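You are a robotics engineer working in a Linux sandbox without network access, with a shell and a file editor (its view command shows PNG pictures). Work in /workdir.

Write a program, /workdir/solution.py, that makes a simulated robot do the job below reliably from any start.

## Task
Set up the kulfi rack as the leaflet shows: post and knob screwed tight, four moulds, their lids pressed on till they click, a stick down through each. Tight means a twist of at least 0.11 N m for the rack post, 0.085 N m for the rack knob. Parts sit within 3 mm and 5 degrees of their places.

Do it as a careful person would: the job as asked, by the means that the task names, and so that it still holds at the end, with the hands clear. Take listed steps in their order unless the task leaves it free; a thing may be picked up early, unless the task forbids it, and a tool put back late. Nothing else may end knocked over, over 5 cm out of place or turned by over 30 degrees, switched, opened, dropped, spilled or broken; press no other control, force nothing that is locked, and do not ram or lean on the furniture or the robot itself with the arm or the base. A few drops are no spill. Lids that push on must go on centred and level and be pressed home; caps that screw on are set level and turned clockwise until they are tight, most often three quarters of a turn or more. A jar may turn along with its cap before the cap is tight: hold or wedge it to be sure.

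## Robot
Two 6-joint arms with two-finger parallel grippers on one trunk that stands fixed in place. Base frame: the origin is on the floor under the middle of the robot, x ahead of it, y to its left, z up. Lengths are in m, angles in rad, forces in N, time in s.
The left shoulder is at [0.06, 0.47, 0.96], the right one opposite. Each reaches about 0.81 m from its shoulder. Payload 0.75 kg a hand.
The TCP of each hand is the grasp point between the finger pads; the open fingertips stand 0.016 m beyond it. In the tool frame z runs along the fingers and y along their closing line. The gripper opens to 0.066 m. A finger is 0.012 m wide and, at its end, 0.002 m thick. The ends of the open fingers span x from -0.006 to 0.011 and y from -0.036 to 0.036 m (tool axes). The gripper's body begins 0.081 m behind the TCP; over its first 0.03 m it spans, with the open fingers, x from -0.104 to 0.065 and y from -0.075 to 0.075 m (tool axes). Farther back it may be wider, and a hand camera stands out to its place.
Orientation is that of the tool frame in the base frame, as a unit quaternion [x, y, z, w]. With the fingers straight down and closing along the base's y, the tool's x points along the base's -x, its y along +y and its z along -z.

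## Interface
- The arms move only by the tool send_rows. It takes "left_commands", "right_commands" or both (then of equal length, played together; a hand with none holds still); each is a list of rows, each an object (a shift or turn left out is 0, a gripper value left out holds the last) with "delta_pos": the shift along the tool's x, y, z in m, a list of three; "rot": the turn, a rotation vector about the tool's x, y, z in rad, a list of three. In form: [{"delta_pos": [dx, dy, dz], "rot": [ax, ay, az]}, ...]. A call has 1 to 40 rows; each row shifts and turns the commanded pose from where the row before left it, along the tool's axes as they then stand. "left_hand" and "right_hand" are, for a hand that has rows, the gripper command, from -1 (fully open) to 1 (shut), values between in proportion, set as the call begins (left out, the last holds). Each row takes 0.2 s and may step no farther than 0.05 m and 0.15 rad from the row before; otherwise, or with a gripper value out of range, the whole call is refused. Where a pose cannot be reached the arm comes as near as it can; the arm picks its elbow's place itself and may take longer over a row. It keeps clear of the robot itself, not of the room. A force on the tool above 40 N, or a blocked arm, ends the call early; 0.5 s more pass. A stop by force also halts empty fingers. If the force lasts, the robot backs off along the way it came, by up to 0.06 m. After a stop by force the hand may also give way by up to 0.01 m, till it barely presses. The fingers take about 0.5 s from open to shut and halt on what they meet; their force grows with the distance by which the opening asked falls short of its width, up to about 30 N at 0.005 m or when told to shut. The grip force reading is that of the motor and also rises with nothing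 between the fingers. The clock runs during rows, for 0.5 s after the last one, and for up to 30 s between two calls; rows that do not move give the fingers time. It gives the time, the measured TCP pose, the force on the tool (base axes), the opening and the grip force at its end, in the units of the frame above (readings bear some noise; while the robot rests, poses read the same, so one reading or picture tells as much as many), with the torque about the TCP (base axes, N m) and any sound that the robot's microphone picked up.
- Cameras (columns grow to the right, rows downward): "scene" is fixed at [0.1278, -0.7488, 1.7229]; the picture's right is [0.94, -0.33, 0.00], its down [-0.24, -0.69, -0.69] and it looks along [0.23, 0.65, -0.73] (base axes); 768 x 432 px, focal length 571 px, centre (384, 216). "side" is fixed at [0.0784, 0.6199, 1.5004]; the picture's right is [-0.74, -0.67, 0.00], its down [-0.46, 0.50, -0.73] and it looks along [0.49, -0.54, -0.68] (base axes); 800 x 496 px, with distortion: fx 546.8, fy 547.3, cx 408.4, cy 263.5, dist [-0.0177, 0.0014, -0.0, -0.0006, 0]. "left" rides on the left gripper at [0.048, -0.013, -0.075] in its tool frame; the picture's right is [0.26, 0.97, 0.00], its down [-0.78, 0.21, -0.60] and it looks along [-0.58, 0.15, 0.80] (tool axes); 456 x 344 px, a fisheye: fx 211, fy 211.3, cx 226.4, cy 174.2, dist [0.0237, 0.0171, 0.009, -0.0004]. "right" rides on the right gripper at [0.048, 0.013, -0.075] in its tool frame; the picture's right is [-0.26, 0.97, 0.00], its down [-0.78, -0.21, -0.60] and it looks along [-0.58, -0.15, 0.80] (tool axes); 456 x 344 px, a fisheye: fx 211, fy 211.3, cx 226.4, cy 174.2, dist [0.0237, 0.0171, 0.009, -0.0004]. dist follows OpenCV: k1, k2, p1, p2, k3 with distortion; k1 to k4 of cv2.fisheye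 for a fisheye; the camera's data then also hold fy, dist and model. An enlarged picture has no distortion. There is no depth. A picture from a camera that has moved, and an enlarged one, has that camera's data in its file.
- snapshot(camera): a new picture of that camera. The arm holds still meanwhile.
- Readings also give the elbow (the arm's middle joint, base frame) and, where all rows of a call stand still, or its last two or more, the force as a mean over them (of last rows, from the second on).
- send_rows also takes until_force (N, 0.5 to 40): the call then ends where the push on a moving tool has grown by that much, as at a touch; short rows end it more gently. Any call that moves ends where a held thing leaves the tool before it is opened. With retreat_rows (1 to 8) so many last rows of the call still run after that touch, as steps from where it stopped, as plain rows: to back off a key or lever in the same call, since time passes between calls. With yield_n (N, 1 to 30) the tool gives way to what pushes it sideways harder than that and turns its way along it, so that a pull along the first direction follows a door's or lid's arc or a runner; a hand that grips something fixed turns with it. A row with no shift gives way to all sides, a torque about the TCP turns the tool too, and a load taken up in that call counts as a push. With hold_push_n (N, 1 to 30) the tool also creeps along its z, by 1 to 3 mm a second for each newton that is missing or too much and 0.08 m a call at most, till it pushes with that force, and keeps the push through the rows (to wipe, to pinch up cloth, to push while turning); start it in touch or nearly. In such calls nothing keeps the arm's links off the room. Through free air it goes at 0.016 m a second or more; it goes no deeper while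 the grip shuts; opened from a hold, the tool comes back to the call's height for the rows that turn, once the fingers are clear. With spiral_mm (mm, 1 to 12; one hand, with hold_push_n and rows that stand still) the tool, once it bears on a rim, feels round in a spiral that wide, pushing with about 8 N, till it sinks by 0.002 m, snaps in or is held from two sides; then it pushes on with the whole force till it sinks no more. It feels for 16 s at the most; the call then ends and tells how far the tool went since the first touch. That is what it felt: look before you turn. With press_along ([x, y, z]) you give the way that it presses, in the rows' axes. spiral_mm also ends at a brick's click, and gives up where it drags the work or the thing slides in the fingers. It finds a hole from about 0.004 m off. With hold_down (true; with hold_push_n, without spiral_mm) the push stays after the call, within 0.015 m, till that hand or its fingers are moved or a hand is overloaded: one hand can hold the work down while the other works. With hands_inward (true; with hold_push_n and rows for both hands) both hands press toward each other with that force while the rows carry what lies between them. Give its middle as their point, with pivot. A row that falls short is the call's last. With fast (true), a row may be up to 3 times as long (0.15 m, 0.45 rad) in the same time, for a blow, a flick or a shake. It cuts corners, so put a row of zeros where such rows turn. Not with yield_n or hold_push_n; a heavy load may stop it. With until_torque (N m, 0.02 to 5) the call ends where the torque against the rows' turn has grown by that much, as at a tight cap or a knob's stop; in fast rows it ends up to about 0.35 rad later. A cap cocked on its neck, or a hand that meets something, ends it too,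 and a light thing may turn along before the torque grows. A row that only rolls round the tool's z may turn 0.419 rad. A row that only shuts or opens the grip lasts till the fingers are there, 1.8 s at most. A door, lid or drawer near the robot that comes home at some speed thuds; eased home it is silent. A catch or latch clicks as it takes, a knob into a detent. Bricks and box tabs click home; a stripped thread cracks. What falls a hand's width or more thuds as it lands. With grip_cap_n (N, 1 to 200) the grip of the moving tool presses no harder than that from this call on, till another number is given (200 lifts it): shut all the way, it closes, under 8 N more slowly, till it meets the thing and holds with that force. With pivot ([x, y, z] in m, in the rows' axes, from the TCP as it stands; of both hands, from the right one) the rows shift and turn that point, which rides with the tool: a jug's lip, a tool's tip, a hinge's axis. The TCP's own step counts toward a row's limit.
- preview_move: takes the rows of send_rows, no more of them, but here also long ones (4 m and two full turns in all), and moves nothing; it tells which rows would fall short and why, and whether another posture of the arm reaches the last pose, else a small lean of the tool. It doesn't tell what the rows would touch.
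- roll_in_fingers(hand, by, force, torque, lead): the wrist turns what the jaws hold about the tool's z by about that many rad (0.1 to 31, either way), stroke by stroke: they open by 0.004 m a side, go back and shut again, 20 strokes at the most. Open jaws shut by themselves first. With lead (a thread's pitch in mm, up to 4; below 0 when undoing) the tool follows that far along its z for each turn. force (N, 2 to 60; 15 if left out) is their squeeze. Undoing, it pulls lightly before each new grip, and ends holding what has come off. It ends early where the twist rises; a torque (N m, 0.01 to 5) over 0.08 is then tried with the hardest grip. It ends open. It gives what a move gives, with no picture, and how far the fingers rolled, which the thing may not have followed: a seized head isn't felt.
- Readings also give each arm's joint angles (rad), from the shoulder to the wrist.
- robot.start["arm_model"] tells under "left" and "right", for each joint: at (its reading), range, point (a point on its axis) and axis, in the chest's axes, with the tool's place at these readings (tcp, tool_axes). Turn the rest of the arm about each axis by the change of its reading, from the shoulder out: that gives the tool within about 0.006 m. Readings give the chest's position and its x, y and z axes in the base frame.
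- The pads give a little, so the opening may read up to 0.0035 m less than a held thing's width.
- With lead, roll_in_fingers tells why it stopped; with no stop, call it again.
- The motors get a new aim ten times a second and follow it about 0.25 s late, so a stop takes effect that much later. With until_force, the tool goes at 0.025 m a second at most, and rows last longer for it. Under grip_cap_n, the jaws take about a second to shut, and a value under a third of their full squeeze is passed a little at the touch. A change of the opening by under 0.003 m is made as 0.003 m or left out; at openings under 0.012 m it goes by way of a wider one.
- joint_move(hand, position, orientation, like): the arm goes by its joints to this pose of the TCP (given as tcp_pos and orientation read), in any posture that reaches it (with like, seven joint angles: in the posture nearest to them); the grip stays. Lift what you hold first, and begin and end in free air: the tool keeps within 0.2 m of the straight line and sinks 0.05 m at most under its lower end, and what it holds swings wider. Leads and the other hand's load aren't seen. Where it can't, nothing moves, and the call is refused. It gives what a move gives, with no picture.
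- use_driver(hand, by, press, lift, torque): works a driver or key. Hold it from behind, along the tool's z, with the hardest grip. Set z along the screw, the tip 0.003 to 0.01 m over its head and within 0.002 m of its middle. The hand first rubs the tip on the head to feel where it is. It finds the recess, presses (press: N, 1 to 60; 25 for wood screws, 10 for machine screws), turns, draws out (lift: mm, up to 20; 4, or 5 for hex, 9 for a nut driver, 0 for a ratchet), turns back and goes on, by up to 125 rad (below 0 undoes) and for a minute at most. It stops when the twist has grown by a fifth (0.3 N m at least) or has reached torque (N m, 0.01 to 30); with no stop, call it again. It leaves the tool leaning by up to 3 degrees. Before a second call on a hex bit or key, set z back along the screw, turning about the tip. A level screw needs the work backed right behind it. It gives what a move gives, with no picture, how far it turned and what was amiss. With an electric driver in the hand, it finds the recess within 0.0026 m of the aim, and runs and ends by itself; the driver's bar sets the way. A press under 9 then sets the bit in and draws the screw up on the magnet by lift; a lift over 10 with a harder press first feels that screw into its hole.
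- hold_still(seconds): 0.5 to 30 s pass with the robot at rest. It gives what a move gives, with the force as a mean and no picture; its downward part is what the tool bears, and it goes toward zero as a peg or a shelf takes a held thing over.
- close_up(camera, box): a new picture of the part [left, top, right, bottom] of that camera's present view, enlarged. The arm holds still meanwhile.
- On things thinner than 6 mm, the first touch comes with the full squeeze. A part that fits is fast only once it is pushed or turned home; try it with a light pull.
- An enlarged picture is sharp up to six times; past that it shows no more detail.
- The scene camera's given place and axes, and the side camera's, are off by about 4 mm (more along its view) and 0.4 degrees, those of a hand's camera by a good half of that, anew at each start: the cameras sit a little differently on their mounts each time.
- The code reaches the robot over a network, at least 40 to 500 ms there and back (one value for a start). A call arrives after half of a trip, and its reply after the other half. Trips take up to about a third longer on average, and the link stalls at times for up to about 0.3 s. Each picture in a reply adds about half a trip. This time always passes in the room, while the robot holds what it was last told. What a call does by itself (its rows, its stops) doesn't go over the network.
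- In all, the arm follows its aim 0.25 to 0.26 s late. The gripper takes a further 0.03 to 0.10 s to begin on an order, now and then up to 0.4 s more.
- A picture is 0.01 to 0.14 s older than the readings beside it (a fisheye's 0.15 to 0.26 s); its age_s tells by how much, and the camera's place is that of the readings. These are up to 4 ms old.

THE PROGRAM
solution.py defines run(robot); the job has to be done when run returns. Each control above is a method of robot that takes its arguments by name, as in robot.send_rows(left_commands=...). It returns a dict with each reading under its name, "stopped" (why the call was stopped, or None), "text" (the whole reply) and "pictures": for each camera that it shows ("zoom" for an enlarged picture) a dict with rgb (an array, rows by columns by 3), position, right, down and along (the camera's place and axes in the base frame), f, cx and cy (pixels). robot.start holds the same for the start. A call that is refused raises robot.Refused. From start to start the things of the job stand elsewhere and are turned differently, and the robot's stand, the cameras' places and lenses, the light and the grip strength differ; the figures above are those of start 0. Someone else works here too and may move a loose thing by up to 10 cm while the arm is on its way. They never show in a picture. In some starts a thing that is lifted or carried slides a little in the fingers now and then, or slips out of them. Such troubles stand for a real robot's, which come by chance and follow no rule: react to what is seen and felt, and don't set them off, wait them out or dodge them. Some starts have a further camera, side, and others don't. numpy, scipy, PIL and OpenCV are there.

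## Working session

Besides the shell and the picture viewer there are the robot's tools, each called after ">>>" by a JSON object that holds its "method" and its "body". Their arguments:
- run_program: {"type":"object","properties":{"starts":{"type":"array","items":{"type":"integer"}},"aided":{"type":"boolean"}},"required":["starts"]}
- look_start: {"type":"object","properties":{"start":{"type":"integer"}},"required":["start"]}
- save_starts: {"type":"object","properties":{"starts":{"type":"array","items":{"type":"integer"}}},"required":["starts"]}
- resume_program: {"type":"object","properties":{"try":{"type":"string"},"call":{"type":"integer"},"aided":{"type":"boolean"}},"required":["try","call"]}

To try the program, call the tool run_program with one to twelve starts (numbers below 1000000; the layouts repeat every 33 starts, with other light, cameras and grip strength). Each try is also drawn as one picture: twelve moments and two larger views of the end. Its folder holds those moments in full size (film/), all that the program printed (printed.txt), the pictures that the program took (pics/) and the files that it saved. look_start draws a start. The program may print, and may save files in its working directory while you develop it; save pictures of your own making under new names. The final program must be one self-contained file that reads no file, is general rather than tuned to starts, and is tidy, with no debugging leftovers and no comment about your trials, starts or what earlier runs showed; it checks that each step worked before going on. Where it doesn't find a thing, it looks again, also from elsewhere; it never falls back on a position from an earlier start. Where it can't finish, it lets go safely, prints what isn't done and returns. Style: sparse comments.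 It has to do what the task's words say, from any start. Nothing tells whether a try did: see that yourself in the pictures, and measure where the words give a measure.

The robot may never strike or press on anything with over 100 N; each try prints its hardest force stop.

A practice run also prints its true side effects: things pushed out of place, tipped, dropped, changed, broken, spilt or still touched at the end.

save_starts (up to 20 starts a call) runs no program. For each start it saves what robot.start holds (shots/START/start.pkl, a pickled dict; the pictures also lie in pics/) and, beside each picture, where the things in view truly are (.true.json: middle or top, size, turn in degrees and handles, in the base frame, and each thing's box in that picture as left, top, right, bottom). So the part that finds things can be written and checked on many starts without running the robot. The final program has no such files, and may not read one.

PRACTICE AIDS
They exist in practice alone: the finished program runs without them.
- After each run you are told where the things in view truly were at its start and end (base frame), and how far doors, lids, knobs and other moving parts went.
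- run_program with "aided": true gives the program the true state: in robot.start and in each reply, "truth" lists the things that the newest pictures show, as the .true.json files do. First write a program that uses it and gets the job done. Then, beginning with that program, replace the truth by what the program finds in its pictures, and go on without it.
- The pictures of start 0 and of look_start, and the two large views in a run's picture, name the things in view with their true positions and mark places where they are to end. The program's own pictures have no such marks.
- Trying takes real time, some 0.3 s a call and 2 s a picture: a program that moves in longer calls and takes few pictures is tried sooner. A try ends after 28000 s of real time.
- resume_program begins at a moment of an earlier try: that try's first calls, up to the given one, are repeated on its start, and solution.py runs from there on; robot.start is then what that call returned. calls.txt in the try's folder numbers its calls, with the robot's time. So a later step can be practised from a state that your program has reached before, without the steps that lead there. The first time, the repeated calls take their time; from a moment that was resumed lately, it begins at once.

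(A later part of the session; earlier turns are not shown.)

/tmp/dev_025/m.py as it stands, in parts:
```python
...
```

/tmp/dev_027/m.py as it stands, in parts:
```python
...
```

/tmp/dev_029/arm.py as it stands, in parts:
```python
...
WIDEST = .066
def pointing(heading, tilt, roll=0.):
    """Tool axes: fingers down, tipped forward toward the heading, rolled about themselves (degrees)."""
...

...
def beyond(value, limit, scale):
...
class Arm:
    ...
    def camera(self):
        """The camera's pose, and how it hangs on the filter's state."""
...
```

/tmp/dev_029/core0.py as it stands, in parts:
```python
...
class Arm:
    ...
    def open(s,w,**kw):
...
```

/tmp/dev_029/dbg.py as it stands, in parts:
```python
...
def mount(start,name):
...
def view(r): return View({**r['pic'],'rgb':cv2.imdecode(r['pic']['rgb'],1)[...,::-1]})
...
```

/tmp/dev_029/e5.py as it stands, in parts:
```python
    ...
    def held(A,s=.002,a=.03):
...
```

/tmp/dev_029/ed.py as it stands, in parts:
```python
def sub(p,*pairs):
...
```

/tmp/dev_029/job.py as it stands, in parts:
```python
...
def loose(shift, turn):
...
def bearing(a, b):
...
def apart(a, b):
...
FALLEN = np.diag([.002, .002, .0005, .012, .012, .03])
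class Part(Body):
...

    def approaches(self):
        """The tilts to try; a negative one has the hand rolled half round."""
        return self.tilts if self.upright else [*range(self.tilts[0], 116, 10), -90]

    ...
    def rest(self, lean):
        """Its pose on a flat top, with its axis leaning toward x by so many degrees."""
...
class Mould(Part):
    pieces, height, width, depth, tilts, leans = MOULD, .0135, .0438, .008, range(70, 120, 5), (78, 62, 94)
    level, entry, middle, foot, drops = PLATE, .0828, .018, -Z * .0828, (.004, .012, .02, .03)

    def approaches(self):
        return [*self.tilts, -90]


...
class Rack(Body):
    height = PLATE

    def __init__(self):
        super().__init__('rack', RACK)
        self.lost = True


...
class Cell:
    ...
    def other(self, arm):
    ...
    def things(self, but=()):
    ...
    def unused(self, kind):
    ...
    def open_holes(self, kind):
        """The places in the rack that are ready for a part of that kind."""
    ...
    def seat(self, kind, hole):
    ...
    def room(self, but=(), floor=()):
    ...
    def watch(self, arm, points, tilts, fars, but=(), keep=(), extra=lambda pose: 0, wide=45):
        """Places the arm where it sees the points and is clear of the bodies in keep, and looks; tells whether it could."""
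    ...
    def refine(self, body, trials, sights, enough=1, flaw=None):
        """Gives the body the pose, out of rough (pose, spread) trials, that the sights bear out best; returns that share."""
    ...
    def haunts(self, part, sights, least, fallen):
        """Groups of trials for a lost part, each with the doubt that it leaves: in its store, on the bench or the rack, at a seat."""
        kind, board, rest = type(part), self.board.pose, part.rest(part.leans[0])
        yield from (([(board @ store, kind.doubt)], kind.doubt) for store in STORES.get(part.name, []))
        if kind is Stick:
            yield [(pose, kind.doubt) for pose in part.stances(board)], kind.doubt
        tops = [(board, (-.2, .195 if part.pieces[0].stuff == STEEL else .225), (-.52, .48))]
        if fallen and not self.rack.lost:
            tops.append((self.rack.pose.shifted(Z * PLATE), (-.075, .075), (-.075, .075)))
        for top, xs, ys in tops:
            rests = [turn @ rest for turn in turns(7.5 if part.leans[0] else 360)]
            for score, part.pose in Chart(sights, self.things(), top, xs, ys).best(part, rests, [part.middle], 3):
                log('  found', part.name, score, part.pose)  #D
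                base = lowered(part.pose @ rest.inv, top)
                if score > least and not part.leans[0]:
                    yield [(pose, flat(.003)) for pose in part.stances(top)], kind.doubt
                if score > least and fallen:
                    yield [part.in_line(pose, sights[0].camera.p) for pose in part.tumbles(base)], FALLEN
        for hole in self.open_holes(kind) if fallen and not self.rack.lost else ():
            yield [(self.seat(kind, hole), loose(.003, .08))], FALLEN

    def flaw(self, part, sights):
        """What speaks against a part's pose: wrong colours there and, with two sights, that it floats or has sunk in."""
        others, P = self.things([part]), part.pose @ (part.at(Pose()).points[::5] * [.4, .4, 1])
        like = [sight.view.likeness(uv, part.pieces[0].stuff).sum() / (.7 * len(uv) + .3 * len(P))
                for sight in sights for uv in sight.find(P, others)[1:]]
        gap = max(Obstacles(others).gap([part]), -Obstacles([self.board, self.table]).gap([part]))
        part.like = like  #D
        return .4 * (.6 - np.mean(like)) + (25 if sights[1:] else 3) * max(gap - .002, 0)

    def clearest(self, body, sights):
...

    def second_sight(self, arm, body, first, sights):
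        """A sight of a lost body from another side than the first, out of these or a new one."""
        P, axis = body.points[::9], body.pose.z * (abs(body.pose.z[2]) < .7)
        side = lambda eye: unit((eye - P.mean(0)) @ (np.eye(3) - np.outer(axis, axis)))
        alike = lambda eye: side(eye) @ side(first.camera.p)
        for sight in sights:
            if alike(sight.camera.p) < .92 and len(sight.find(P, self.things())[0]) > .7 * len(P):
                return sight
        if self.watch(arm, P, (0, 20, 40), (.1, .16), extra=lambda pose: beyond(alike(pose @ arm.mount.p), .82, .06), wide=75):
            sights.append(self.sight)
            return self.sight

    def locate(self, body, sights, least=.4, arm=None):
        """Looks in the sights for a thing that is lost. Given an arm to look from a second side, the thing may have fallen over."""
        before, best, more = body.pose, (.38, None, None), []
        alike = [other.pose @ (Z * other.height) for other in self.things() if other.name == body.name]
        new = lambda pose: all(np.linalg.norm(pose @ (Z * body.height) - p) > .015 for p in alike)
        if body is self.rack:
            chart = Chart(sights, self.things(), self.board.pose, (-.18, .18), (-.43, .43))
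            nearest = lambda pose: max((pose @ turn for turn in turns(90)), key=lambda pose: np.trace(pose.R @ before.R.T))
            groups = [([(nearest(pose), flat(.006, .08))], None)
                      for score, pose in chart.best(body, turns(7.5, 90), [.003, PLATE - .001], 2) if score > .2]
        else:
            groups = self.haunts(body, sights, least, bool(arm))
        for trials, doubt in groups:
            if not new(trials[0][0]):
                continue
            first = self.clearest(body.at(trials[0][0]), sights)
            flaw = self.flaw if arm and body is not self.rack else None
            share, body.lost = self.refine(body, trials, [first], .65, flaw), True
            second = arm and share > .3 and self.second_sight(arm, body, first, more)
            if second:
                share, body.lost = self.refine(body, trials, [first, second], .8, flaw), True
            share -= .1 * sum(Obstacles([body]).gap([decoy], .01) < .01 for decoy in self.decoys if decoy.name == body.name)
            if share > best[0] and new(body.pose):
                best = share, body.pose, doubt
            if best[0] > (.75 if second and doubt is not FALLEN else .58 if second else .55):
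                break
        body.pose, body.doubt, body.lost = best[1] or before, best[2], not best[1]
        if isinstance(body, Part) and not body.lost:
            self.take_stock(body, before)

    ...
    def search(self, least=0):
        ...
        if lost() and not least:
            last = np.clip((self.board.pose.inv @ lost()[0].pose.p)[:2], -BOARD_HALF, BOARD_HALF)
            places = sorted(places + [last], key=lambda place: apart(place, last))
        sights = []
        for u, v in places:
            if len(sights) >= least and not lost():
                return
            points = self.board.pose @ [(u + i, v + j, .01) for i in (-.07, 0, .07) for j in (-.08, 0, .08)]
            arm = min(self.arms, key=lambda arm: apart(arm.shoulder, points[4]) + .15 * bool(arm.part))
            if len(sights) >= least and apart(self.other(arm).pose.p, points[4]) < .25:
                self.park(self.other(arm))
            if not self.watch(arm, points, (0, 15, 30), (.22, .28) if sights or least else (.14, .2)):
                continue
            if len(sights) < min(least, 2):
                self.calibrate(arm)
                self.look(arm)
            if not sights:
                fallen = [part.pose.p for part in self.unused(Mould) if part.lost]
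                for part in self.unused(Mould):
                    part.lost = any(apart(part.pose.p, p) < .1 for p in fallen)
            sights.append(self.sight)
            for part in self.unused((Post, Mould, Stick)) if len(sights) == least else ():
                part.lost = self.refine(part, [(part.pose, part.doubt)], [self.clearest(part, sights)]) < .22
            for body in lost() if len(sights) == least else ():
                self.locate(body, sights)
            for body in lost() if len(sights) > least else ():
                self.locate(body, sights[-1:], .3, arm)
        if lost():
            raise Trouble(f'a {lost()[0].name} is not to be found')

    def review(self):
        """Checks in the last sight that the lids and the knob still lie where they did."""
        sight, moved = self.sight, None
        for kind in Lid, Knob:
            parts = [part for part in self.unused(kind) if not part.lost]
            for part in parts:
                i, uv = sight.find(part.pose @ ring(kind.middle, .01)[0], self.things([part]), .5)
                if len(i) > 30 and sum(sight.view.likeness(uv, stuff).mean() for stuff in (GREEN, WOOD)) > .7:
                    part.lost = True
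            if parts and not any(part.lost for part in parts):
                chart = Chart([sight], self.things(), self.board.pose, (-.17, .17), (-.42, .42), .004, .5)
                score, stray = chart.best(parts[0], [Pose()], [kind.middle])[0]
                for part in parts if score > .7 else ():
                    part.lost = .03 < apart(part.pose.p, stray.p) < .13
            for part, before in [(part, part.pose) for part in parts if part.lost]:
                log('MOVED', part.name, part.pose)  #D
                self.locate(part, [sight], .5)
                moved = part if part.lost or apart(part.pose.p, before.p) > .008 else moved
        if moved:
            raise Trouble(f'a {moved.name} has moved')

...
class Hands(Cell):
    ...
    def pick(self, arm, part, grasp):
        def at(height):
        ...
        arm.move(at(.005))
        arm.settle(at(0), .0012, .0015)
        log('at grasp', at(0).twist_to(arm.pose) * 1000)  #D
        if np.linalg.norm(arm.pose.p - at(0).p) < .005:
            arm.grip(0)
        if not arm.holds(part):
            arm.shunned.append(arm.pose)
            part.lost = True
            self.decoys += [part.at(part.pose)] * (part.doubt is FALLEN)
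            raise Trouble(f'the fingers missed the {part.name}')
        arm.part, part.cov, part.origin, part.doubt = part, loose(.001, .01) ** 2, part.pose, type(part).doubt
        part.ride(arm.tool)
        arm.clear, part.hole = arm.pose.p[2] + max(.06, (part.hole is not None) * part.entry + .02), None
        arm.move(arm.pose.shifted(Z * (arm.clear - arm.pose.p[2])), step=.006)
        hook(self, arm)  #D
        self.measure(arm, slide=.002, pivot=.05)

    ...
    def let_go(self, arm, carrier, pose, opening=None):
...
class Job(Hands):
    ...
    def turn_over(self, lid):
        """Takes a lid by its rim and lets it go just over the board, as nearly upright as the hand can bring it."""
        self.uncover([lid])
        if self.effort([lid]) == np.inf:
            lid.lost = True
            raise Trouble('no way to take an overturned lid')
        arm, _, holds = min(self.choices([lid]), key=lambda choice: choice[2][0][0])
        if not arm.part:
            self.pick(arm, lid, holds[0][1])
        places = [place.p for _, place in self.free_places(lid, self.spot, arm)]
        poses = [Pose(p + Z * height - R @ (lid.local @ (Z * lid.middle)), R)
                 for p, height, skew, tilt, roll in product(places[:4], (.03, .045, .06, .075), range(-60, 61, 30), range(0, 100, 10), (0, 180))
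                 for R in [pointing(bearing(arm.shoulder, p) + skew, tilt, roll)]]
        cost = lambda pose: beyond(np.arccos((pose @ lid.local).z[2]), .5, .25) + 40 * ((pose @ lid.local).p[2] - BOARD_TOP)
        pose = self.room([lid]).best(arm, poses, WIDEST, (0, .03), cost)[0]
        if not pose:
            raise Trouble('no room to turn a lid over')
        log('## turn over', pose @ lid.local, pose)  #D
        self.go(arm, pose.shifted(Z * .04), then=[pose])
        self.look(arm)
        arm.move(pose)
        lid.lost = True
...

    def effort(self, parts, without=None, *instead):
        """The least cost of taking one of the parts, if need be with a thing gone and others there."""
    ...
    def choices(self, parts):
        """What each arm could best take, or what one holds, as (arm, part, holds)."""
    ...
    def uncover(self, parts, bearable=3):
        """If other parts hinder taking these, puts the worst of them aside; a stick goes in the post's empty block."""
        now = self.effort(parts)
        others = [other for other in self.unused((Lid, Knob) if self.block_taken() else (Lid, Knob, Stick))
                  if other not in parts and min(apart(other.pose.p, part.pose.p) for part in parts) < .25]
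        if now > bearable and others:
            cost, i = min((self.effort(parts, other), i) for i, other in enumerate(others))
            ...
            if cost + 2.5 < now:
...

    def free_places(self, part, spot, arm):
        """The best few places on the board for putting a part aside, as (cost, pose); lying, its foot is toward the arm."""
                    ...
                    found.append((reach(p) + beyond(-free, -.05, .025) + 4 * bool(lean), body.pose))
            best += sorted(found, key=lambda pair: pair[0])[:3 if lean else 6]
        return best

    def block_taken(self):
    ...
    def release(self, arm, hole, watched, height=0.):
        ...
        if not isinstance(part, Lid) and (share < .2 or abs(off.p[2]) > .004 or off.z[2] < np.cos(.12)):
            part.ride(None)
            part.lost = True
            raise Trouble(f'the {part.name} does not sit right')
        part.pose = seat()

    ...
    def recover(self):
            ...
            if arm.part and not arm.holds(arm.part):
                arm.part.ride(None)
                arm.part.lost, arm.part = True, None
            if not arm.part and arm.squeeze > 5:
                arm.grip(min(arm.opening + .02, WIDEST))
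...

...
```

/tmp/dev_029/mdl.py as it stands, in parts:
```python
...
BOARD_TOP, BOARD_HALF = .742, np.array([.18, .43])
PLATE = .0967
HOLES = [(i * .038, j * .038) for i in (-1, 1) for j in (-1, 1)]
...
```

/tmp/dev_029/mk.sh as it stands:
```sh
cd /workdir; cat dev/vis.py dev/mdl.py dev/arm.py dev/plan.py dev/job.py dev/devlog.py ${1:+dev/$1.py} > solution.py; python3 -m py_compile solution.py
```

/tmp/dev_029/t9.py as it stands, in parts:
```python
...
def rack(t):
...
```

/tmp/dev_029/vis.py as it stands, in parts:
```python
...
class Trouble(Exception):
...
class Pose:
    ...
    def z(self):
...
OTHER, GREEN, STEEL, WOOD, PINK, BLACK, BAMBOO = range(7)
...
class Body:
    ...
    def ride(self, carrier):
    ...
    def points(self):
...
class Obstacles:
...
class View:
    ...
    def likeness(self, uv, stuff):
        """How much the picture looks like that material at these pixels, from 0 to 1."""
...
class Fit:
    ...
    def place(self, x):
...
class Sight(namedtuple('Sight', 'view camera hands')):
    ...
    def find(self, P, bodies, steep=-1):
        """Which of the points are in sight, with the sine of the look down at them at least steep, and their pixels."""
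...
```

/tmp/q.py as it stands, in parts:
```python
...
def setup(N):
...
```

View /tmp/a.png

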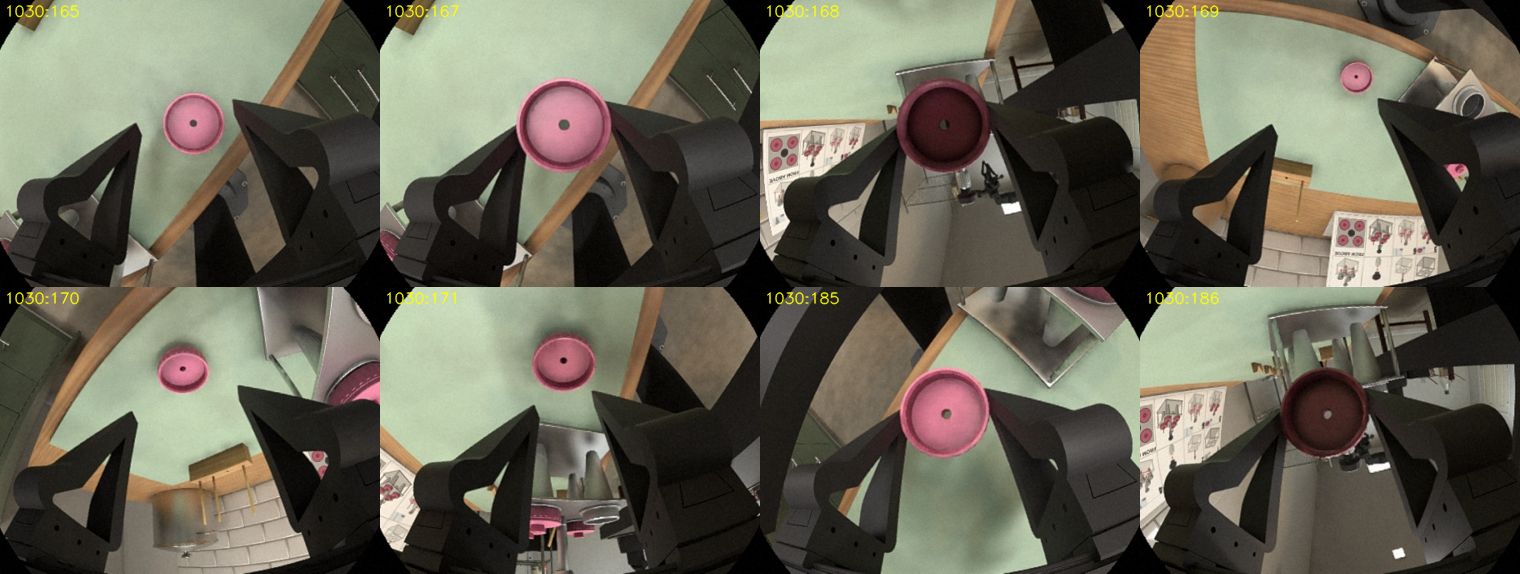

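```bash
cd /workdir; for d in runs/02[5-9]_*; do awk -v d=${d##*/} '/refine 2 lid/{s=s " | " gensub(/.*z(\[[^]]*\])> (\([^)]*\)).*/,"\\1 \\2",1)} /## LOC lid/{print d, substr(s,1,110), "=>", $10,$11,$12,$NF; s=""} /## LOC/{s=""}' $d/log.txt; done 2>&1 | cut -c5-190 | grep -v start1030 | head -30; grep -h -A25 "## turn over" runs/02[5-8]_*/log.txt | grep -E "turn over|LOC" | cut -c1-150
```

```text
start1  => 0.753) 0)) LOST LOST
start1  | [-0.0 -0.0 1.0] (0.83) => 0.753) 0)) err 0
start1  | [-0.0 0.0 1.0] (0.83) => 0.753) 0)) err 0
start1  | [0.0 -0.0 1.0] (0.7) => 0.756) 7)) err 0
start1  | [-0.0 -0.0 1.0] (0.77) => 0.756) 6)) err 0
start13  | [-0.0 0.0 1.0] (0.84) => 0.753) 0)) err 0
start13  | [0.0 0.0 1.0] (0.14) | [0.013 0.34 0.94] (0.13 0.07 0.09 0 0.03 0.07 0.1 0.15 0.15 0.05 0.13 0.09 0.16 0.06 => 0.849) 0)) err 0
start16  | [0.0 0.0 1.0] (0.83) => 0.753) 0)) err 0
start16  | [0.0 0.0 1.0] (0.13) | [0.402 -0.024 0.915] (0.16 0.15 0.15 0.13 -0.01 0.19 0.18 0.07 0.07 0.08 0.2 0.05 0. => 0.849) 0)) err 0
start16  | [-0.073 0.354 -0.932] (0.04 0.32 0.28 0.3 0.33 0.32 0.26 0.2 0.26 0.27 0.27 0.19 0.25 0.25 0.26 0.25 0.26 0 => 0.849) 0)) err 0
start62  => 0.753) 0)) LOST LOST
start62  | [-0.0 0.001 1.0] (0.79) => 0.753) 0)) err 0
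start62  | [-0.0 -0.0 1.0] (0.85) => 0.753) 0)) err 0
start62  | [-0.0 -0.0 1.0] (0.54) | [-0.034 -0.075 -0.997] (0.67 0.83) => 0.753) 180)) err 175
start62  | [0.0 0.0 1.0] (0.73) => 0.753) 180)) err 0
start62  | [0.0 0.0 1.0] (0.76) => 0.753) 180)) err 0
start62  | [0.0 -0.0 1.0] (0.75) => 0.753) 180)) err 0
start62  | [0.0 0.0 1.0] (0.73) => 0.753) 180)) err 0
start62  | [0.0 0.0 1.0] (0.68) => 0.753) 180)) err 0
start62  | [0.0 0.0 1.0] (0.7) => 0.753) 180)) err 0
start1023  | [-0.0 0.0 1.0] (0.79) => 0.753) 0)) err 0
start1025  => 0.753) 0)) LOST LOST
start1025  | [-0.0 -0.0 1.0] (0.86) => 0.753) 0)) err 0
start1025  | [0.423 -0.002 0.906] (0.87) => 0.749) 22)) err 25
start1027  => 0.753) 0)) LOST LOST
start1027  | [-0.0 0.0 1.0] (0.76) => 0.753) 0)) err 0
start1032  => 0.753) 0)) LOST LOST
start1032  => 0.753) 0)) LOST LOST
start1032  | [0.0 -0.0 1.0] (0.84) => 0.753) 0)) err 0
start1032  | [-0.0 -0.0 1.0] (0.76) => 0.753) 0)) err 0
```

```bash
cd /workdir; python3 dev/m.py 4 380 029_start1023:65,72,112,113 029_start1036:65,66,86,97
```

```text
(no output)
```

View /tmp/a.png

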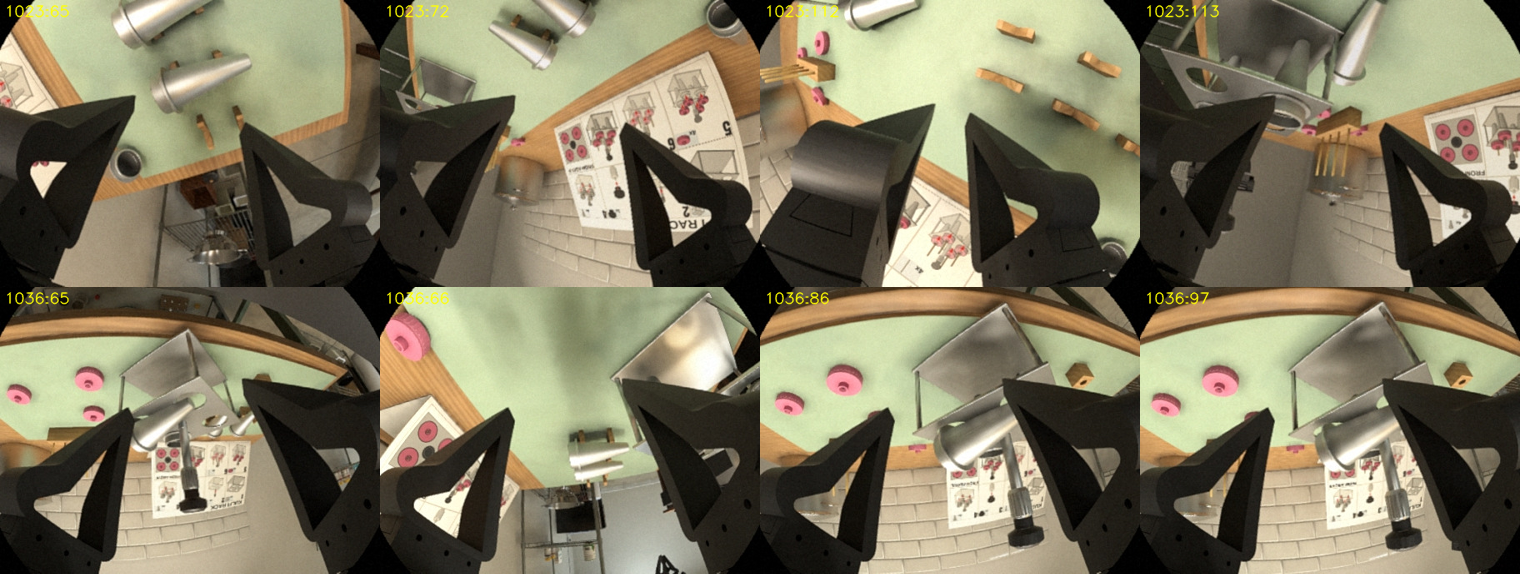

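```bash
cd /workdir; cat dev/ed.py /tmp/q.py; cd dev; cat > /tmp/e1.py <<'EOF'
exec(open('/workdir/dev/ed.py').read())
sub('job.py',
# uncover: nothing to do with a part in hand
('''        now = self.effort(parts)
        others = [other for other in self.unused((Lid, Knob) if self.block_taken() else (Lid, Knob, Stick))
                  if other not in parts and min(apart(other.pose.p, part.pose.p) for part in parts) < .25]
''','''        now = self.effort(parts)
        others = [other for other in self.unused((Lid, Knob) if self.block_taken() else (Lid, Knob, Stick))
                  if other not in parts and any(apart(other.pose.p, part.pose.p) < .25 for part in parts)]
'''),
('range(70, 120, 5), (78, 62, 94)','range(70, 120, 5), (78, 62, 94, 40)'),
('''        kind, board, rest = type(part), self.board.pose, part.rest(part.leans[0])
''','''        kind, board, rest = type(part), self.board.pose, part.rest(part.leans[0])
        for hole in self.open_holes(kind) if fallen and not self.rack.lost else ():
            yield [(self.seat(kind, hole), loose(.003, .08))], FALLEN
'''),
('''        for hole in self.open_holes(kind) if fallen and not self.rack.lost else ():
            yield [(self.seat(kind, hole), loose(.003, .08))], FALLEN

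''','\n'),
('(-.2, .195 if part.pieces[0].stuff == STEEL else .225)','(-.2, .21 if part.pieces[0].stuff == STEEL else .225)'),
('''        """What speaks against a part's pose: wrong colours there and, with two sights, that it floats or has sunk in."""
        others, P = self.things([part]), part.pose @ (part.at(Pose()).points[::5] * [.4, .4, 1])
        like = [sight.view.likeness(uv, part.pieces[0].stuff).sum() / (.7 * len(uv) + .3 * len(P))
                for sight in sights for uv in sight.find(P, others)[1:]]
        gap = max(Obstacles(others).gap([part]), -Obstacles([self.board, self.table]).gap([part]))
        part.like = like  #D
        return .4 * (.6 - np.mean(like)) + (25 if sights[1:] else 3) * max(gap - .002, 0)
''','''        """What speaks against a part's pose: wrong colours there, that it floats or has sunk in, and grasps in vain."""
        others, P = self.things([part]), part.pose @ (part.at(Pose()).points[::5] * [.4, .4, 1])
        stuffs = [part.pieces[0].stuff] + [BLACK] * isinstance(part, Mould)
        like = [sum(sight.view.likeness(uv, stuff).sum() for stuff in stuffs) / (.7 * len(uv) + .3 * len(P))
                for sight in sights for uv in sight.find(P, others)[1:]]
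        gap = max(Obstacles(others).gap([part]), -Obstacles([self.board, self.table]).gap([part]))
        if isinstance(part, Mould) and part.upright:
            gap = max(gap, self.seat(Mould, HOLES[0]).p[2] - .003 - part.pose.p[2])
        vain = sum(.05 + .07 * (decoy.pose.z @ part.pose.z > .8) for decoy in self.decoys
                   if decoy.name == part.name and Obstacles([part]).gap([decoy], .01) < .01)
        part.like = like  #D
        return .4 * (.6 - np.mean(like)) + (25 if sights[1:] else 3) * max(gap - .002, 0) + vain
'''),
('''    def second_sight(self, arm, body, first, sights):
''','''    def nearer(self, point):
        return min(self.arms, key=lambda arm: apart(arm.shoulder, point) + .15 * bool(arm.part))

    def second_sight(self, body, first, sights):
'''),
('''        if self.watch(arm, P, (0, 20, 40), (.1, .16), extra=lambda pose: beyond(alike(pose @ arm.mount.p), .82, .06), wide=75):
            sights.append(self.sight)
            return self.sight

    def locate(self, body, sights, least=.4, arm=None):
        """Looks in the sights for a thing that is lost. Given an arm to look from a second side, the thing may have fallen over."""
        before, best, more = body.pose, (.38, None, None), []
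''','''        arm = self.nearer(P[0])
        aslant = lambda pose: beyond(alike(pose @ arm.mount.p), .82, .06)
        if self.watch(arm, P, (0, 20, 40), (.1, .16), extra=aslant, wide=75) and alike(self.sight.camera.p) < .96:
            sights.append(self.sight)
            return self.sight

    def locate(self, body, sights, least=.4, fallen=False):
        """Looks in the sights for a thing that is lost; if it may have fallen over, from a second side as well."""
        before, best, more = body.pose, (.38, None, body.doubt), []
'''),
('self.haunts(body, sights, least, bool(arm))','self.haunts(body, sights, least, fallen)'),
('''            flaw = self.flaw if arm and body is not self.rack else None
            share, body.lost = self.refine(body, trials, [first], .65, flaw), True
            second = arm and share > .3 and self.second_sight(arm, body, first, more)
            if second:
                share, body.lost = self.refine(body, trials, [first, second], .8, flaw), True
            share -= .1 * sum(Obstacles([body]).gap([decoy], .01) < .01 for decoy in self.decoys if decoy.name == body.name)
            if share > best[0] and new(body.pose):
                best = share, body.pose, doubt
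            if best[0] > (.75 if second and doubt is not FALLEN else .58 if second else .55):
                break
''','''            flaw = self.flaw if fallen and body is not self.rack else None
            share, body.lost = self.refine(body, trials, [first], .65, flaw), True
            second = fallen and share > .3 and self.second_sight(body, first, more)
            if second:
                share, body.lost = self.refine(body, trials, [first, second], .85, flaw), True
            elif flaw:
                share -= .1
            if share > best[0] and new(body.pose):
                best = share, body.pose, doubt
            if best[0] > (.55 if not fallen else .58 if best[2] is FALLEN else .9 if body.doubt is FALLEN else .75):
                break
'''),
('''    height = PLATE

''','''    height, doubt = PLATE, None

'''),
('''            arm = min(self.arms, key=lambda arm: apart(arm.shoulder, points[4]) + .15 * bool(arm.part))
''','''            arm = self.nearer(points[4])
'''),
('self.locate(body, sights[-1:], .3, arm)','self.locate(body, sights[-1:], .3, True)'),
('''            part.lost = True
            self.decoys += [part.at(part.pose)] * (part.doubt is FALLEN)
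            raise Trouble(f'the fingers missed''','''            self.decoys += [part.at(part.pose)] * (part.doubt is FALLEN)
            part.lose()
            raise Trouble(f'the fingers missed'''),
('''    def approaches(self):
        """The tilts to try; a negative''','''    def lose(self):
        self.ride(None)
        self.lost, self.doubt = True, FALLEN

    def approaches(self):
        """The tilts to try; a negative'''),
('''            part.ride(None)
            part.lost = True
            raise Trouble(f'the {part.name} does not sit right')''','''            part.lose()
            raise Trouble(f'the {part.name} does not sit right')'''),
('''                    part.ride(None)
                    part.lost = True
''','''                    part.lose()
'''),
('''                arm.part.ride(None)
                arm.part.lost, arm.part = True, None
''','''                arm.part.lose()
                arm.part = None
'''),
('''        if self.effort([lid]) == np.inf:
            lid.lost = True
            raise Trouble('no way to take an overturned lid')
        arm, _, holds = min(self.choices([lid]), key=lambda choice: choice[2][0][0])
        if not arm.part:
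            self.pick(arm, lid, holds[0][1])
        places = [place.p for _, place in self.free_places(lid, self.spot, arm)]
        poses = [Pose(p + Z * height - R @ (lid.local @ (Z * lid.middle)), R)
                 for p, height, skew, tilt, roll in product(places[:4], (.03, .045, .06, .075), range(-60, 61, 30), range(0, 100, 10), (0, 180))
                 for R in [pointing(bearing(arm.shoulder, p) + skew, tilt, roll)]]
        cost = lambda pose: beyond(np.arccos((pose @ lid.local).z[2]), .5, .25) + 40 * ((pose @ lid.local).p[2] - BOARD_TOP)
        pose = self.room([lid]).best(arm, poses, WIDEST, (0, .03), cost)[0]
        if not pose:
            raise Trouble('no room to turn a lid over')
''','''        ways = [(cost + self.righting(arm, lid, grasp.inv)[1], arm, grasp)
                for arm, _, holds in self.choices([lid]) for cost, grasp in holds]
        if not ways:
            lid.lose()
            raise Trouble('no way to take an overturned lid')
        _, arm, grasp = min(ways, key=lambda way: way[0])
        if not arm.part:
            self.pick(arm, lid, grasp)
        pose = self.righting(arm, lid, lid.local)[0]
        if not pose:
            raise Trouble('no room to turn a lid over')
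'''),
('''        lid.lost = True
        self.let_go(arm, None, lid.pose, WIDEST)
''','''        lid.lose()
        self.let_go(arm, None, lid.pose, WIDEST)

    def righting(self, arm, lid, held):
        """The best pose of the hand for letting go a lid that is held so, and its cost."""
        places = [place.p for _, place in self.free_places(lid, self.spot, arm, 120)][::12]
        poses = [Pose(p + Z * height - R @ (held @ (Z * lid.middle)), R)
                 for p, skew, tilt, roll in product(places, range(-60, 61, 30), range(40, 100, 10), (0, 180))
                 for R in [pointing(bearing(arm.shoulder, p) + skew, tilt, roll)] if (R @ held.z)[2] > 0
                 for height in (.03, .045, .06, .075)]
        cost = lambda pose: beyond(np.arccos((pose @ held).z[2]), .5, .2) + 40 * ((pose @ held).p[2] - BOARD_TOP)
        return self.room([lid]).best(arm, poses, WIDEST, (0, .03), cost)
'''),
('def free_places(self, part, spot, arm):','def free_places(self, part, spot, arm, count=6):'),
('[:3 if lean else 6]','[:3 if lean else count]'),
)
EOF
python3 /tmp/e1.py; cd ..; sh dev/mk.sh; cat dev/mock.py | head -130
```

```text
def sub(p,*pairs):
    p='/workdir/dev/'+p; s=open(p).read()
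    for a,b in pairs:
        assert s.count(a)==1,(p,a,s.count(a))
        s=s.replace(a,b)
    open(p,'w').write(s)
import pickle,os,sys,glob,json
os.chdir('/tmp'); exec(open('/workdir/solution.py').read())
class R: pass
def setup(N):
    r=R(); r.start=pickle.load(open(f'/workdir/shots/{N}/start.pkl','rb')); J=Job(r)
    th={}
    for f in glob.glob(f'/workdir/shots/{N}/pics/*.true.json'):
        for t in json.load(open(f))['things']: th[(t['name'],tuple(t['centre']))]=t
    T=list(th.values()); B=[t for t in T if t['name']=='green parts board'][0]['centre']; J.board.pose=Pose([B[0],B[1],.742])
    for kind, seats in STORES.items():
        for part, seat in zip([part for part in J.parts if part.name == kind], seats):
            part.pose, part.lost = J.board.pose @ seat, False
    J.T=T
    return J
if __name__=='__main__':
  for N in range(33):
    J=setup(N); ms=J.unused(Mould); out=[]
    for m in ms:
        for o in ms: o.lost = o is not m
        out.append(round(float(J.effort([m])),1))
    print(N,J.board.pose.p[:2],out)
"""Offline stand-in: python3 dev/mock.py START  (runs /workdir/solution.py in /tmp/mock/START)"""
import sys,os,pickle,json,glob,time,copy
import numpy as np, cv2
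N=int(sys.argv[1]); D=f'/tmp/mock/{N}'; os.makedirs(D,exist_ok=True); os.chdir(D)
exec(compile(open('/tmp/sol_mock.py').read(),'/tmp/sol_mock.py','exec'))
rng=np.random.default_rng(N)
if 'log' not in globals(): log=lambda *a: None; REC=[]; Obstacles.nearest=''
COL=np.array([[150,140,130],[120,160,125],[135,160,140],[160,155,100],[190,145,150],[25,28,28],[150,150,82]],float)
class Mock:
    class Refused(Exception): pass
    def __init__(s):
        s.start=pickle.load(open(f'/workdir/shots/{N%33}/start.pkl','rb')); s.t=0; s.cpu=time.process_time(); s.used=0
        th={}
        for f in glob.glob(f'/workdir/shots/{N%33}/pics/*.true.json'):
            for t in json.load(open(f))['things']: th[(t['name'],tuple(t['centre']))]=t
        T=list(th.values()); B=[t for t in T if t['name']=='green parts board'][0]['centre']; s.B=B=Pose([B[0],B[1],.742])
        s.fixed=[Body(n,p,B) for n,p in (('board',BOARD),('table',TABLE),('blocks',BLOCKS),('cradles',CRADLES),('backdrop',BACKDROP))]+[Body('stand',STAND)]
        s.rack=Body('rack',RACK,B@Pose([.05,0,0])); s.parts=[k(B@p) for k in (Post,Mould,Stick) for p in STORES[k.__name__.lower()]]
        for t in T:
            c=np.array(t['centre'])
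            if t['name']=='rack knob': s.parts.append(Knob(Pose([c[0],c[1],.742])))
            if t['name']=='mould lid': R=rot(Y*np.radians(t['tilt'])); s.parts.append(Lid(Pose(c-.011*R[:,2],R)))
        assert len(s.parts)==14,len(s.parts)
        for p in s.parts: p.snapped=False; p.turned=0
        s.A={}
        for n in ('left','right'):
            a=s.A[n]=Arm(s,n); a.q=a.angles.copy(); a.aim=a.read; a.op=a.opening; a.held=None; a.tz=0; a.cmd=-1
            a.err=rng.normal(0,1,len(a.state))*a.SPREAD*.8; a.err[16:]=0; a.err[6:10]*=.3; a.hand=Body('h',[],a.corrected(a.read,a.err))
        s.hits=set()
    def tick(s,dt):
        c=time.process_time(); s.t+=dt+.3+c-s.cpu; s.used+=c-s.cpu
    def reply(s,**k):
        r=dict(stopped=None,text=s.__dict__.pop('sound',''),time_s=s.t,pictures={}); r.update(k)
        for n,a in s.A.items():
            r.update({n+'_tcp_pos':a.read.p.tolist(),n+'_orientation':Rotation.from_matrix(a.read.R).as_quat().tolist(),n+'_force':[0,0,0],n+'_wrist_torque':[0,0,round(a.tz,2)],
              n+'_opening':a.op,n+'_grasp_force':30*(a.cmd>.99),n+'_joint angles':[0]*7})
        s.cpu=time.process_time(); return r
    def seat(s,p):
        holes=[(0,0)] if isinstance(p,(Post,Knob)) else HOLES
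        return min((s.rack.pose@Pose([*h,p.level]) for h in holes),key=lambda q:apart(q.p,p.pose.p))
    def floor(s,p):
        seat=s.seat(p); off=apart(seat.p,p.pose@p.foot)
        if off<.02 and p.pose.z[2]>.95:
            if off>{'mould':.012,'stick':.005}.get(p.name,.002): return seat.p[2]+p.entry,None
            up=(p.entry-p.catch)*(1-p.turned/p.thread) if hasattr(p,'thread') else .003*(p.name=='lid' and not p.snapped)
            return seat.p[2]+up,seat
        if p.name=='stick' and apart(p.pose.p,s.B@STORES['post'][0].p)<.005: return .742,None
        return (.742 if p.name in('lid','knob') and p.pose.z[2]>.999 else .72),None
    def step(s,a):
        q,far=a.joints(a.aim); assert far<.62,('reach',far)
        sag,band=a.play(a.q); band=np.array(band); old=a.hand.pose; q5=a.q[5]
        a.q=np.clip(a.q,q-sag-band,q-sag+band); a.read=a.chain(a.q)[0]; p=a.held; a.tz=0
        a.hand.pose=a.corrected(a.read,a.err)
        if p is s.rack: s.rack.pose=Pose([*p.pose.p[:2],.742],swing(p.pose.z,Z)@p.pose.R)
        elif p and p.carrier is s.rack:
            d=a.q[5]-q5; p.turned+=d; over=max(p.turned-p.thread,0); p.turned-=over
            s.rack.pose=s.rack.pose@Pose(R=about(2,-over)); a.tz=.25 if over else .03
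            p.local=Pose(Z*(p.level+(p.entry-p.catch)*(1-p.turned/p.thread)))
        elif p:
            if p.name=='lid' and getattr(p,'eng',None) and p.pose.p[2]<p.eng.p[2]+p.entry:
                a.read=a.read.shifted((p.eng.p-p.pose.p)*[1,1,0]); a.q=a.joints(a.read)[0]; a.hand.pose=a.corrected(a.read,a.err)
            z,seat=s.floor(p); up=z-p.pose.p[2]; p.eng=seat if seat and p.pose.p[2]<seat.p[2]+p.entry else None
            if up>.006 and seat and p.name=='lid' and not p.snapped: p.snapped=True; s.sound='heard: snap'; up-=.003
            if up>0: a.read=a.read.shifted(Z*up); a.q=a.joints(a.read)[0]; a.hand.pose=a.corrected(a.read,a.err)
        o=s.A['left' if a.name=='right' else 'right']
        near=[b for b in s.fixed+[s.rack]+s.parts if b is not p and not (p and p.carrier is s.rack and b is s.rack)]+o.bodies(o.hand.pose,o.op)
        O=Obstacles(near)
        for b in a.bodies(a.hand.pose,a.op)+([p] if p and p is not s.rack and not s.floor(p)[1] and p.pose.p[2]>.79 else []):
            g=O.gap([b],.001)
            if g<-.001 and (round(s.t),b.name,O.nearest) not in s.hits: s.hits.add((round(s.t),b.name,O.nearest)); log('   HIT',a.name,b.name,O.nearest,g*1000)
    def grip(s,a,cmd):
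        a.cmd=cmd; want=(1-cmd)/2*.066
        if a.held and want>a.op:
            p,a.held=a.held,None
            if p is s.rack: p.ride(None)
            elif p.carrier is not s.rack:
                z,seat=s.floor(p); p.ride(s.rack if seat else None); log('   RELEASE',p.name,bool(seat),(p.pose.p[2]-z)*1000)
                p.pose=Pose([*(seat or p.pose).p[:2],z if seat else .742])
                if p.name=='stick' and not seat: p.pose=s.B@STORES['post'][0]@Pose(R=about(2,rng.uniform(0,6)))@Pose(-X*.004,about(1,.27))
        if not a.held and cmd>.99:
            for p in s.parts:
                c=a.hand.pose.inv@(p.pose@(Z*p.height))
                if np.linalg.norm(c*[1,.5,.5]-[.002,0,.004])<.009:
                    log('   GRASP',p.name,c*1000); a.held=p; a.op=p.width-.0012
                    if not (p.carrier is s.rack and p.name in('post','knob')): p.ride(a.hand); p.local=p.local.shifted(-Y*c[1]).twisted(np.r_[0,0,0,rng.normal(0,.015,3)])
                    return
            c=s.rack.pose.inv@a.hand.pose.p
            if abs(c[2]-PLATE)<.02 and np.hypot(*c[:2])<.06: a.held=s.rack; s.rack.ride(a.hand); a.op=.0333; return
        if not a.held: a.op=want
    def send_rows(s,**k):
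        (n,a),=[(n,a) for n,a in s.A.items() if n+'_commands' in k]; rows=k[n+'_commands']; s.tick(.2*len(rows)+.5)
        assert 1<=len(rows)<=40; json.dumps(k)
        if n+'_hand' in k: s.grip(a,k[n+'_hand'])
        for r in rows:
            w=np.array(r['rot']); assert np.linalg.norm(r['delta_pos'])<=.05 and np.linalg.norm(w)<=(.419 if np.hypot(*w[:2])<1e-6 else .15),r
            a.aim=a.aim@Pose(r['delta_pos'],rot(w)); s.step(a)
        return s.reply()
    def joint_move(s,hand,position,orientation,like):
        s.tick(1); a=s.A[hand]; a.aim=Pose(position,Rotation.from_quat(orientation).as_matrix()); s.step(a); return s.reply()
    def shot(s,a,pic,size):
        v=View({**pic,'rgb':np.zeros((size[1],size[0],3))}); cam=a.hand.pose@a.eye(a.err); read=a.read@a.mount
        uv=np.mgrid[:size[1],:size[0]].reshape(2,-1).T[:,::-1]; o=s.A['left' if a.name=='right' else 'right']
        far,stuff,which=cast(s.fixed+[s.rack]+s.parts+[Body('f',fingers(a.op),a.hand.pose)]+o.bodies(o.hand.pose,o.op),cam.p,v.rays(uv)@cam.R.T)
        im=(COL[stuff]*np.r_[np.ones(3),.85,1,1,1,1+.15*np.sin(np.arange(30)*2.4)][which][:,None]).reshape(size[1],size[0],3)
        P=(v.rays(uv)@cam.R.T*far[:,None]).reshape(size[1],size[0],3); n=unit(1e3*np.cross(1e3*np.gradient(P,axis=0),np.gradient(P,axis=1)))
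        im*=np.where(stuff.reshape(size[::-1])==STEEL,.55+.6*abs(n@[.5,.3,.8]),.7+.35*abs(n[...,2]))[...,None]
        im=np.clip(cv2.GaussianBlur(im,(0,0),.7)+rng.normal(0,2,im.shape),0,255).astype(np.uint8)
        return {**pic,'rgb':im,'position':read.p.tolist(),'right':read.R[:,0].tolist(),'down':read.R[:,1].tolist(),'along':read.R[:,2].tolist()}
    def snapshot(s,camera):
        s.tick(.2)
        return s.reply(pictures={camera:s.start['pictures'][camera] if camera=='scene' else s.shot(s.A[camera],s.start['pictures'][camera],(456,344))})
    def close_up(s,camera,box):
        s.tick(.2); a=s.A[camera]; l,t,r,b=box; assert 0<=l<r<=456 and 0<=t<b<=344,box
        d=a.lens.rays([[l,t],[r,b],[l,b],[r,t]]); n=d[:,:2]/np.maximum(d[:,2:],.2); f=456/np.ptp(n,axis=0).max(); c=228-f*(n.max(0)+n.min(0))/2
        return s.reply(pictures={'zoom':s.shot(a,dict(f=f,cx=c[0],cy=c[1],position=[0,0,0],right=X,down=Y,along=Z),(456,456))})
M=Mock()
try: run(M)
finally:
    ok=sum(p.carrier is M.rack and (p.name!='lid' or p.snapped) and p.turned>=getattr(p,'thread',0) for p in M.parts)
    print('MOCK',N,'placed',ok,'t',round(M.t),'cpu',round(M.used),'pics',len(REC),'hits',len(M.hits))
```

```bash
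cd /workdir; cat > /tmp/e2.py <<'EOF'
exec(open('/workdir/dev/ed.py').read())
sub('job.py',
('''            if best[0] > (.55 if not fallen else .58 if best[2] is FALLEN else .9 if body.doubt is FALLEN else .75):
                break
''','''            enough = .58 if doubt is FALLEN else .9 if body.doubt is FALLEN else .75
            if best[0] > (enough if second else .45 if flaw else .55):
                break
'''))
EOF
python3 /tmp/e2.py; sh dev/mk.sh; cat > /tmp/t_r.py <<'EOF'
exec(open('/tmp/q.py').read().split("if __name__")[0])
import time
for N,xy in ((7,(.332,-.297)),(7,(.371,-.207)),(9,(.5,-.1)),(3,(.3,.1)),(14,(.45,-.35))):
    J=setup(N); J.spot=np.array([.36,-.1,.742]) if N!=7 else np.array([.35,-.09,.742]); J.rack.pose=Pose(J.spot); J.rack.lost=False
    if N==9: xy=(.5,-.2)
    lid=J.unused(Lid)[0]; lid.pose=Pose([*xy,.742])@lid.rest(180); lid.lost=False; lid.overturned=True; lid.doubt=FALLEN
    t=time.time()
    for arm,_,holds in J.choices([lid]):
        for cost,grasp in holds:
            pose,c=J.righting(arm,lid,grasp.inv)
            print(N,arm.name,round(cost,1),'grasp',round(np.degrees(np.arccos(grasp.z[2]))),round(c,1),pose and (np.degrees(np.arccos((pose@grasp.inv).z[2])).round(),(pose@grasp.inv).p.round(3)))
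    print('cpu',round(time.time()-t,1))
EOF
python3 /tmp/t_r.py
```

```text
7 right 2.9 grasp 25 20.2 (np.float64(75.0), array([ 0.428, -0.321,  0.814]))
7 right 3.1 grasp 20 31.7 (np.float64(90.0), array([ 0.383, -0.499,  0.817]))
7 right 3.3 grasp 40 16.1 (np.float64(70.0), array([ 0.383, -0.499,  0.813]))
7 right 4.1 grasp 45 9.0 (np.float64(55.0), array([ 0.428, -0.319,  0.811]))
cpu 0.8
7 right 2.9 grasp 25 15.2 (np.float64(65.0), array([ 0.487, -0.32 ,  0.812]))
7 right 2.9 grasp 20 31.9 (np.float64(90.0), array([ 0.424, -0.46 ,  0.817]))
7 right 3.0 grasp 40 16.2 (np.float64(70.0), array([ 0.424, -0.459,  0.813]))
7 right 4.1 grasp 45 8.0 (np.float64(45.0), array([ 0.488, -0.318,  0.809]))
cpu 0.9
9 right 2.7 grasp 40 16.1 (np.float64(70.0), array([ 0.373, -0.412,  0.813]))
9 right 2.9 grasp 25 15.1 (np.float64(65.0), array([ 0.479, -0.25 ,  0.812]))
9 right 2.9 grasp 20 31.7 (np.float64(90.0), array([ 0.372, -0.411,  0.817]))
9 right 4.1 grasp 45 7.9 (np.float64(45.0), array([ 0.479, -0.248,  0.809]))
cpu 0.9
3 left 2.9 grasp 25 21.6 (np.float64(75.0), array([0.469, 0.053, 0.814]))
3 left 3.0 grasp 20 31.6 (np.float64(90.0), array([0.28 , 0.341, 0.802]))
3 left 3.6 grasp 40 15.8 (np.float64(70.0), array([0.279, 0.34 , 0.798]))
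3 left 6.3 grasp 45 11.1 (np.float64(55.0), array([0.47 , 0.052, 0.811]))
3 right 2.9 grasp 20 31.7 (np.float64(90.0), array([ 0.416, -0.4  ,  0.817]))
3 right 5.0 grasp 40 16.0 (np.float64(70.0), array([ 0.416, -0.4  ,  0.813]))
cpu 1.4
14 right 2.6 grasp 45 5.6 (np.float64(45.0), array([ 0.506, -0.417,  0.809]))
14 right 2.9 grasp 25 13.8 (np.float64(65.0), array([ 0.505, -0.419,  0.812]))
14 right 3.0 grasp 40 16.0 (np.float64(70.0), array([ 0.505, -0.42 ,  0.813]))
14 right 4.2 grasp 20 31.7 (np.float64(90.0), array([ 0.406, -0.401,  0.817]))
cpu 0.8
```

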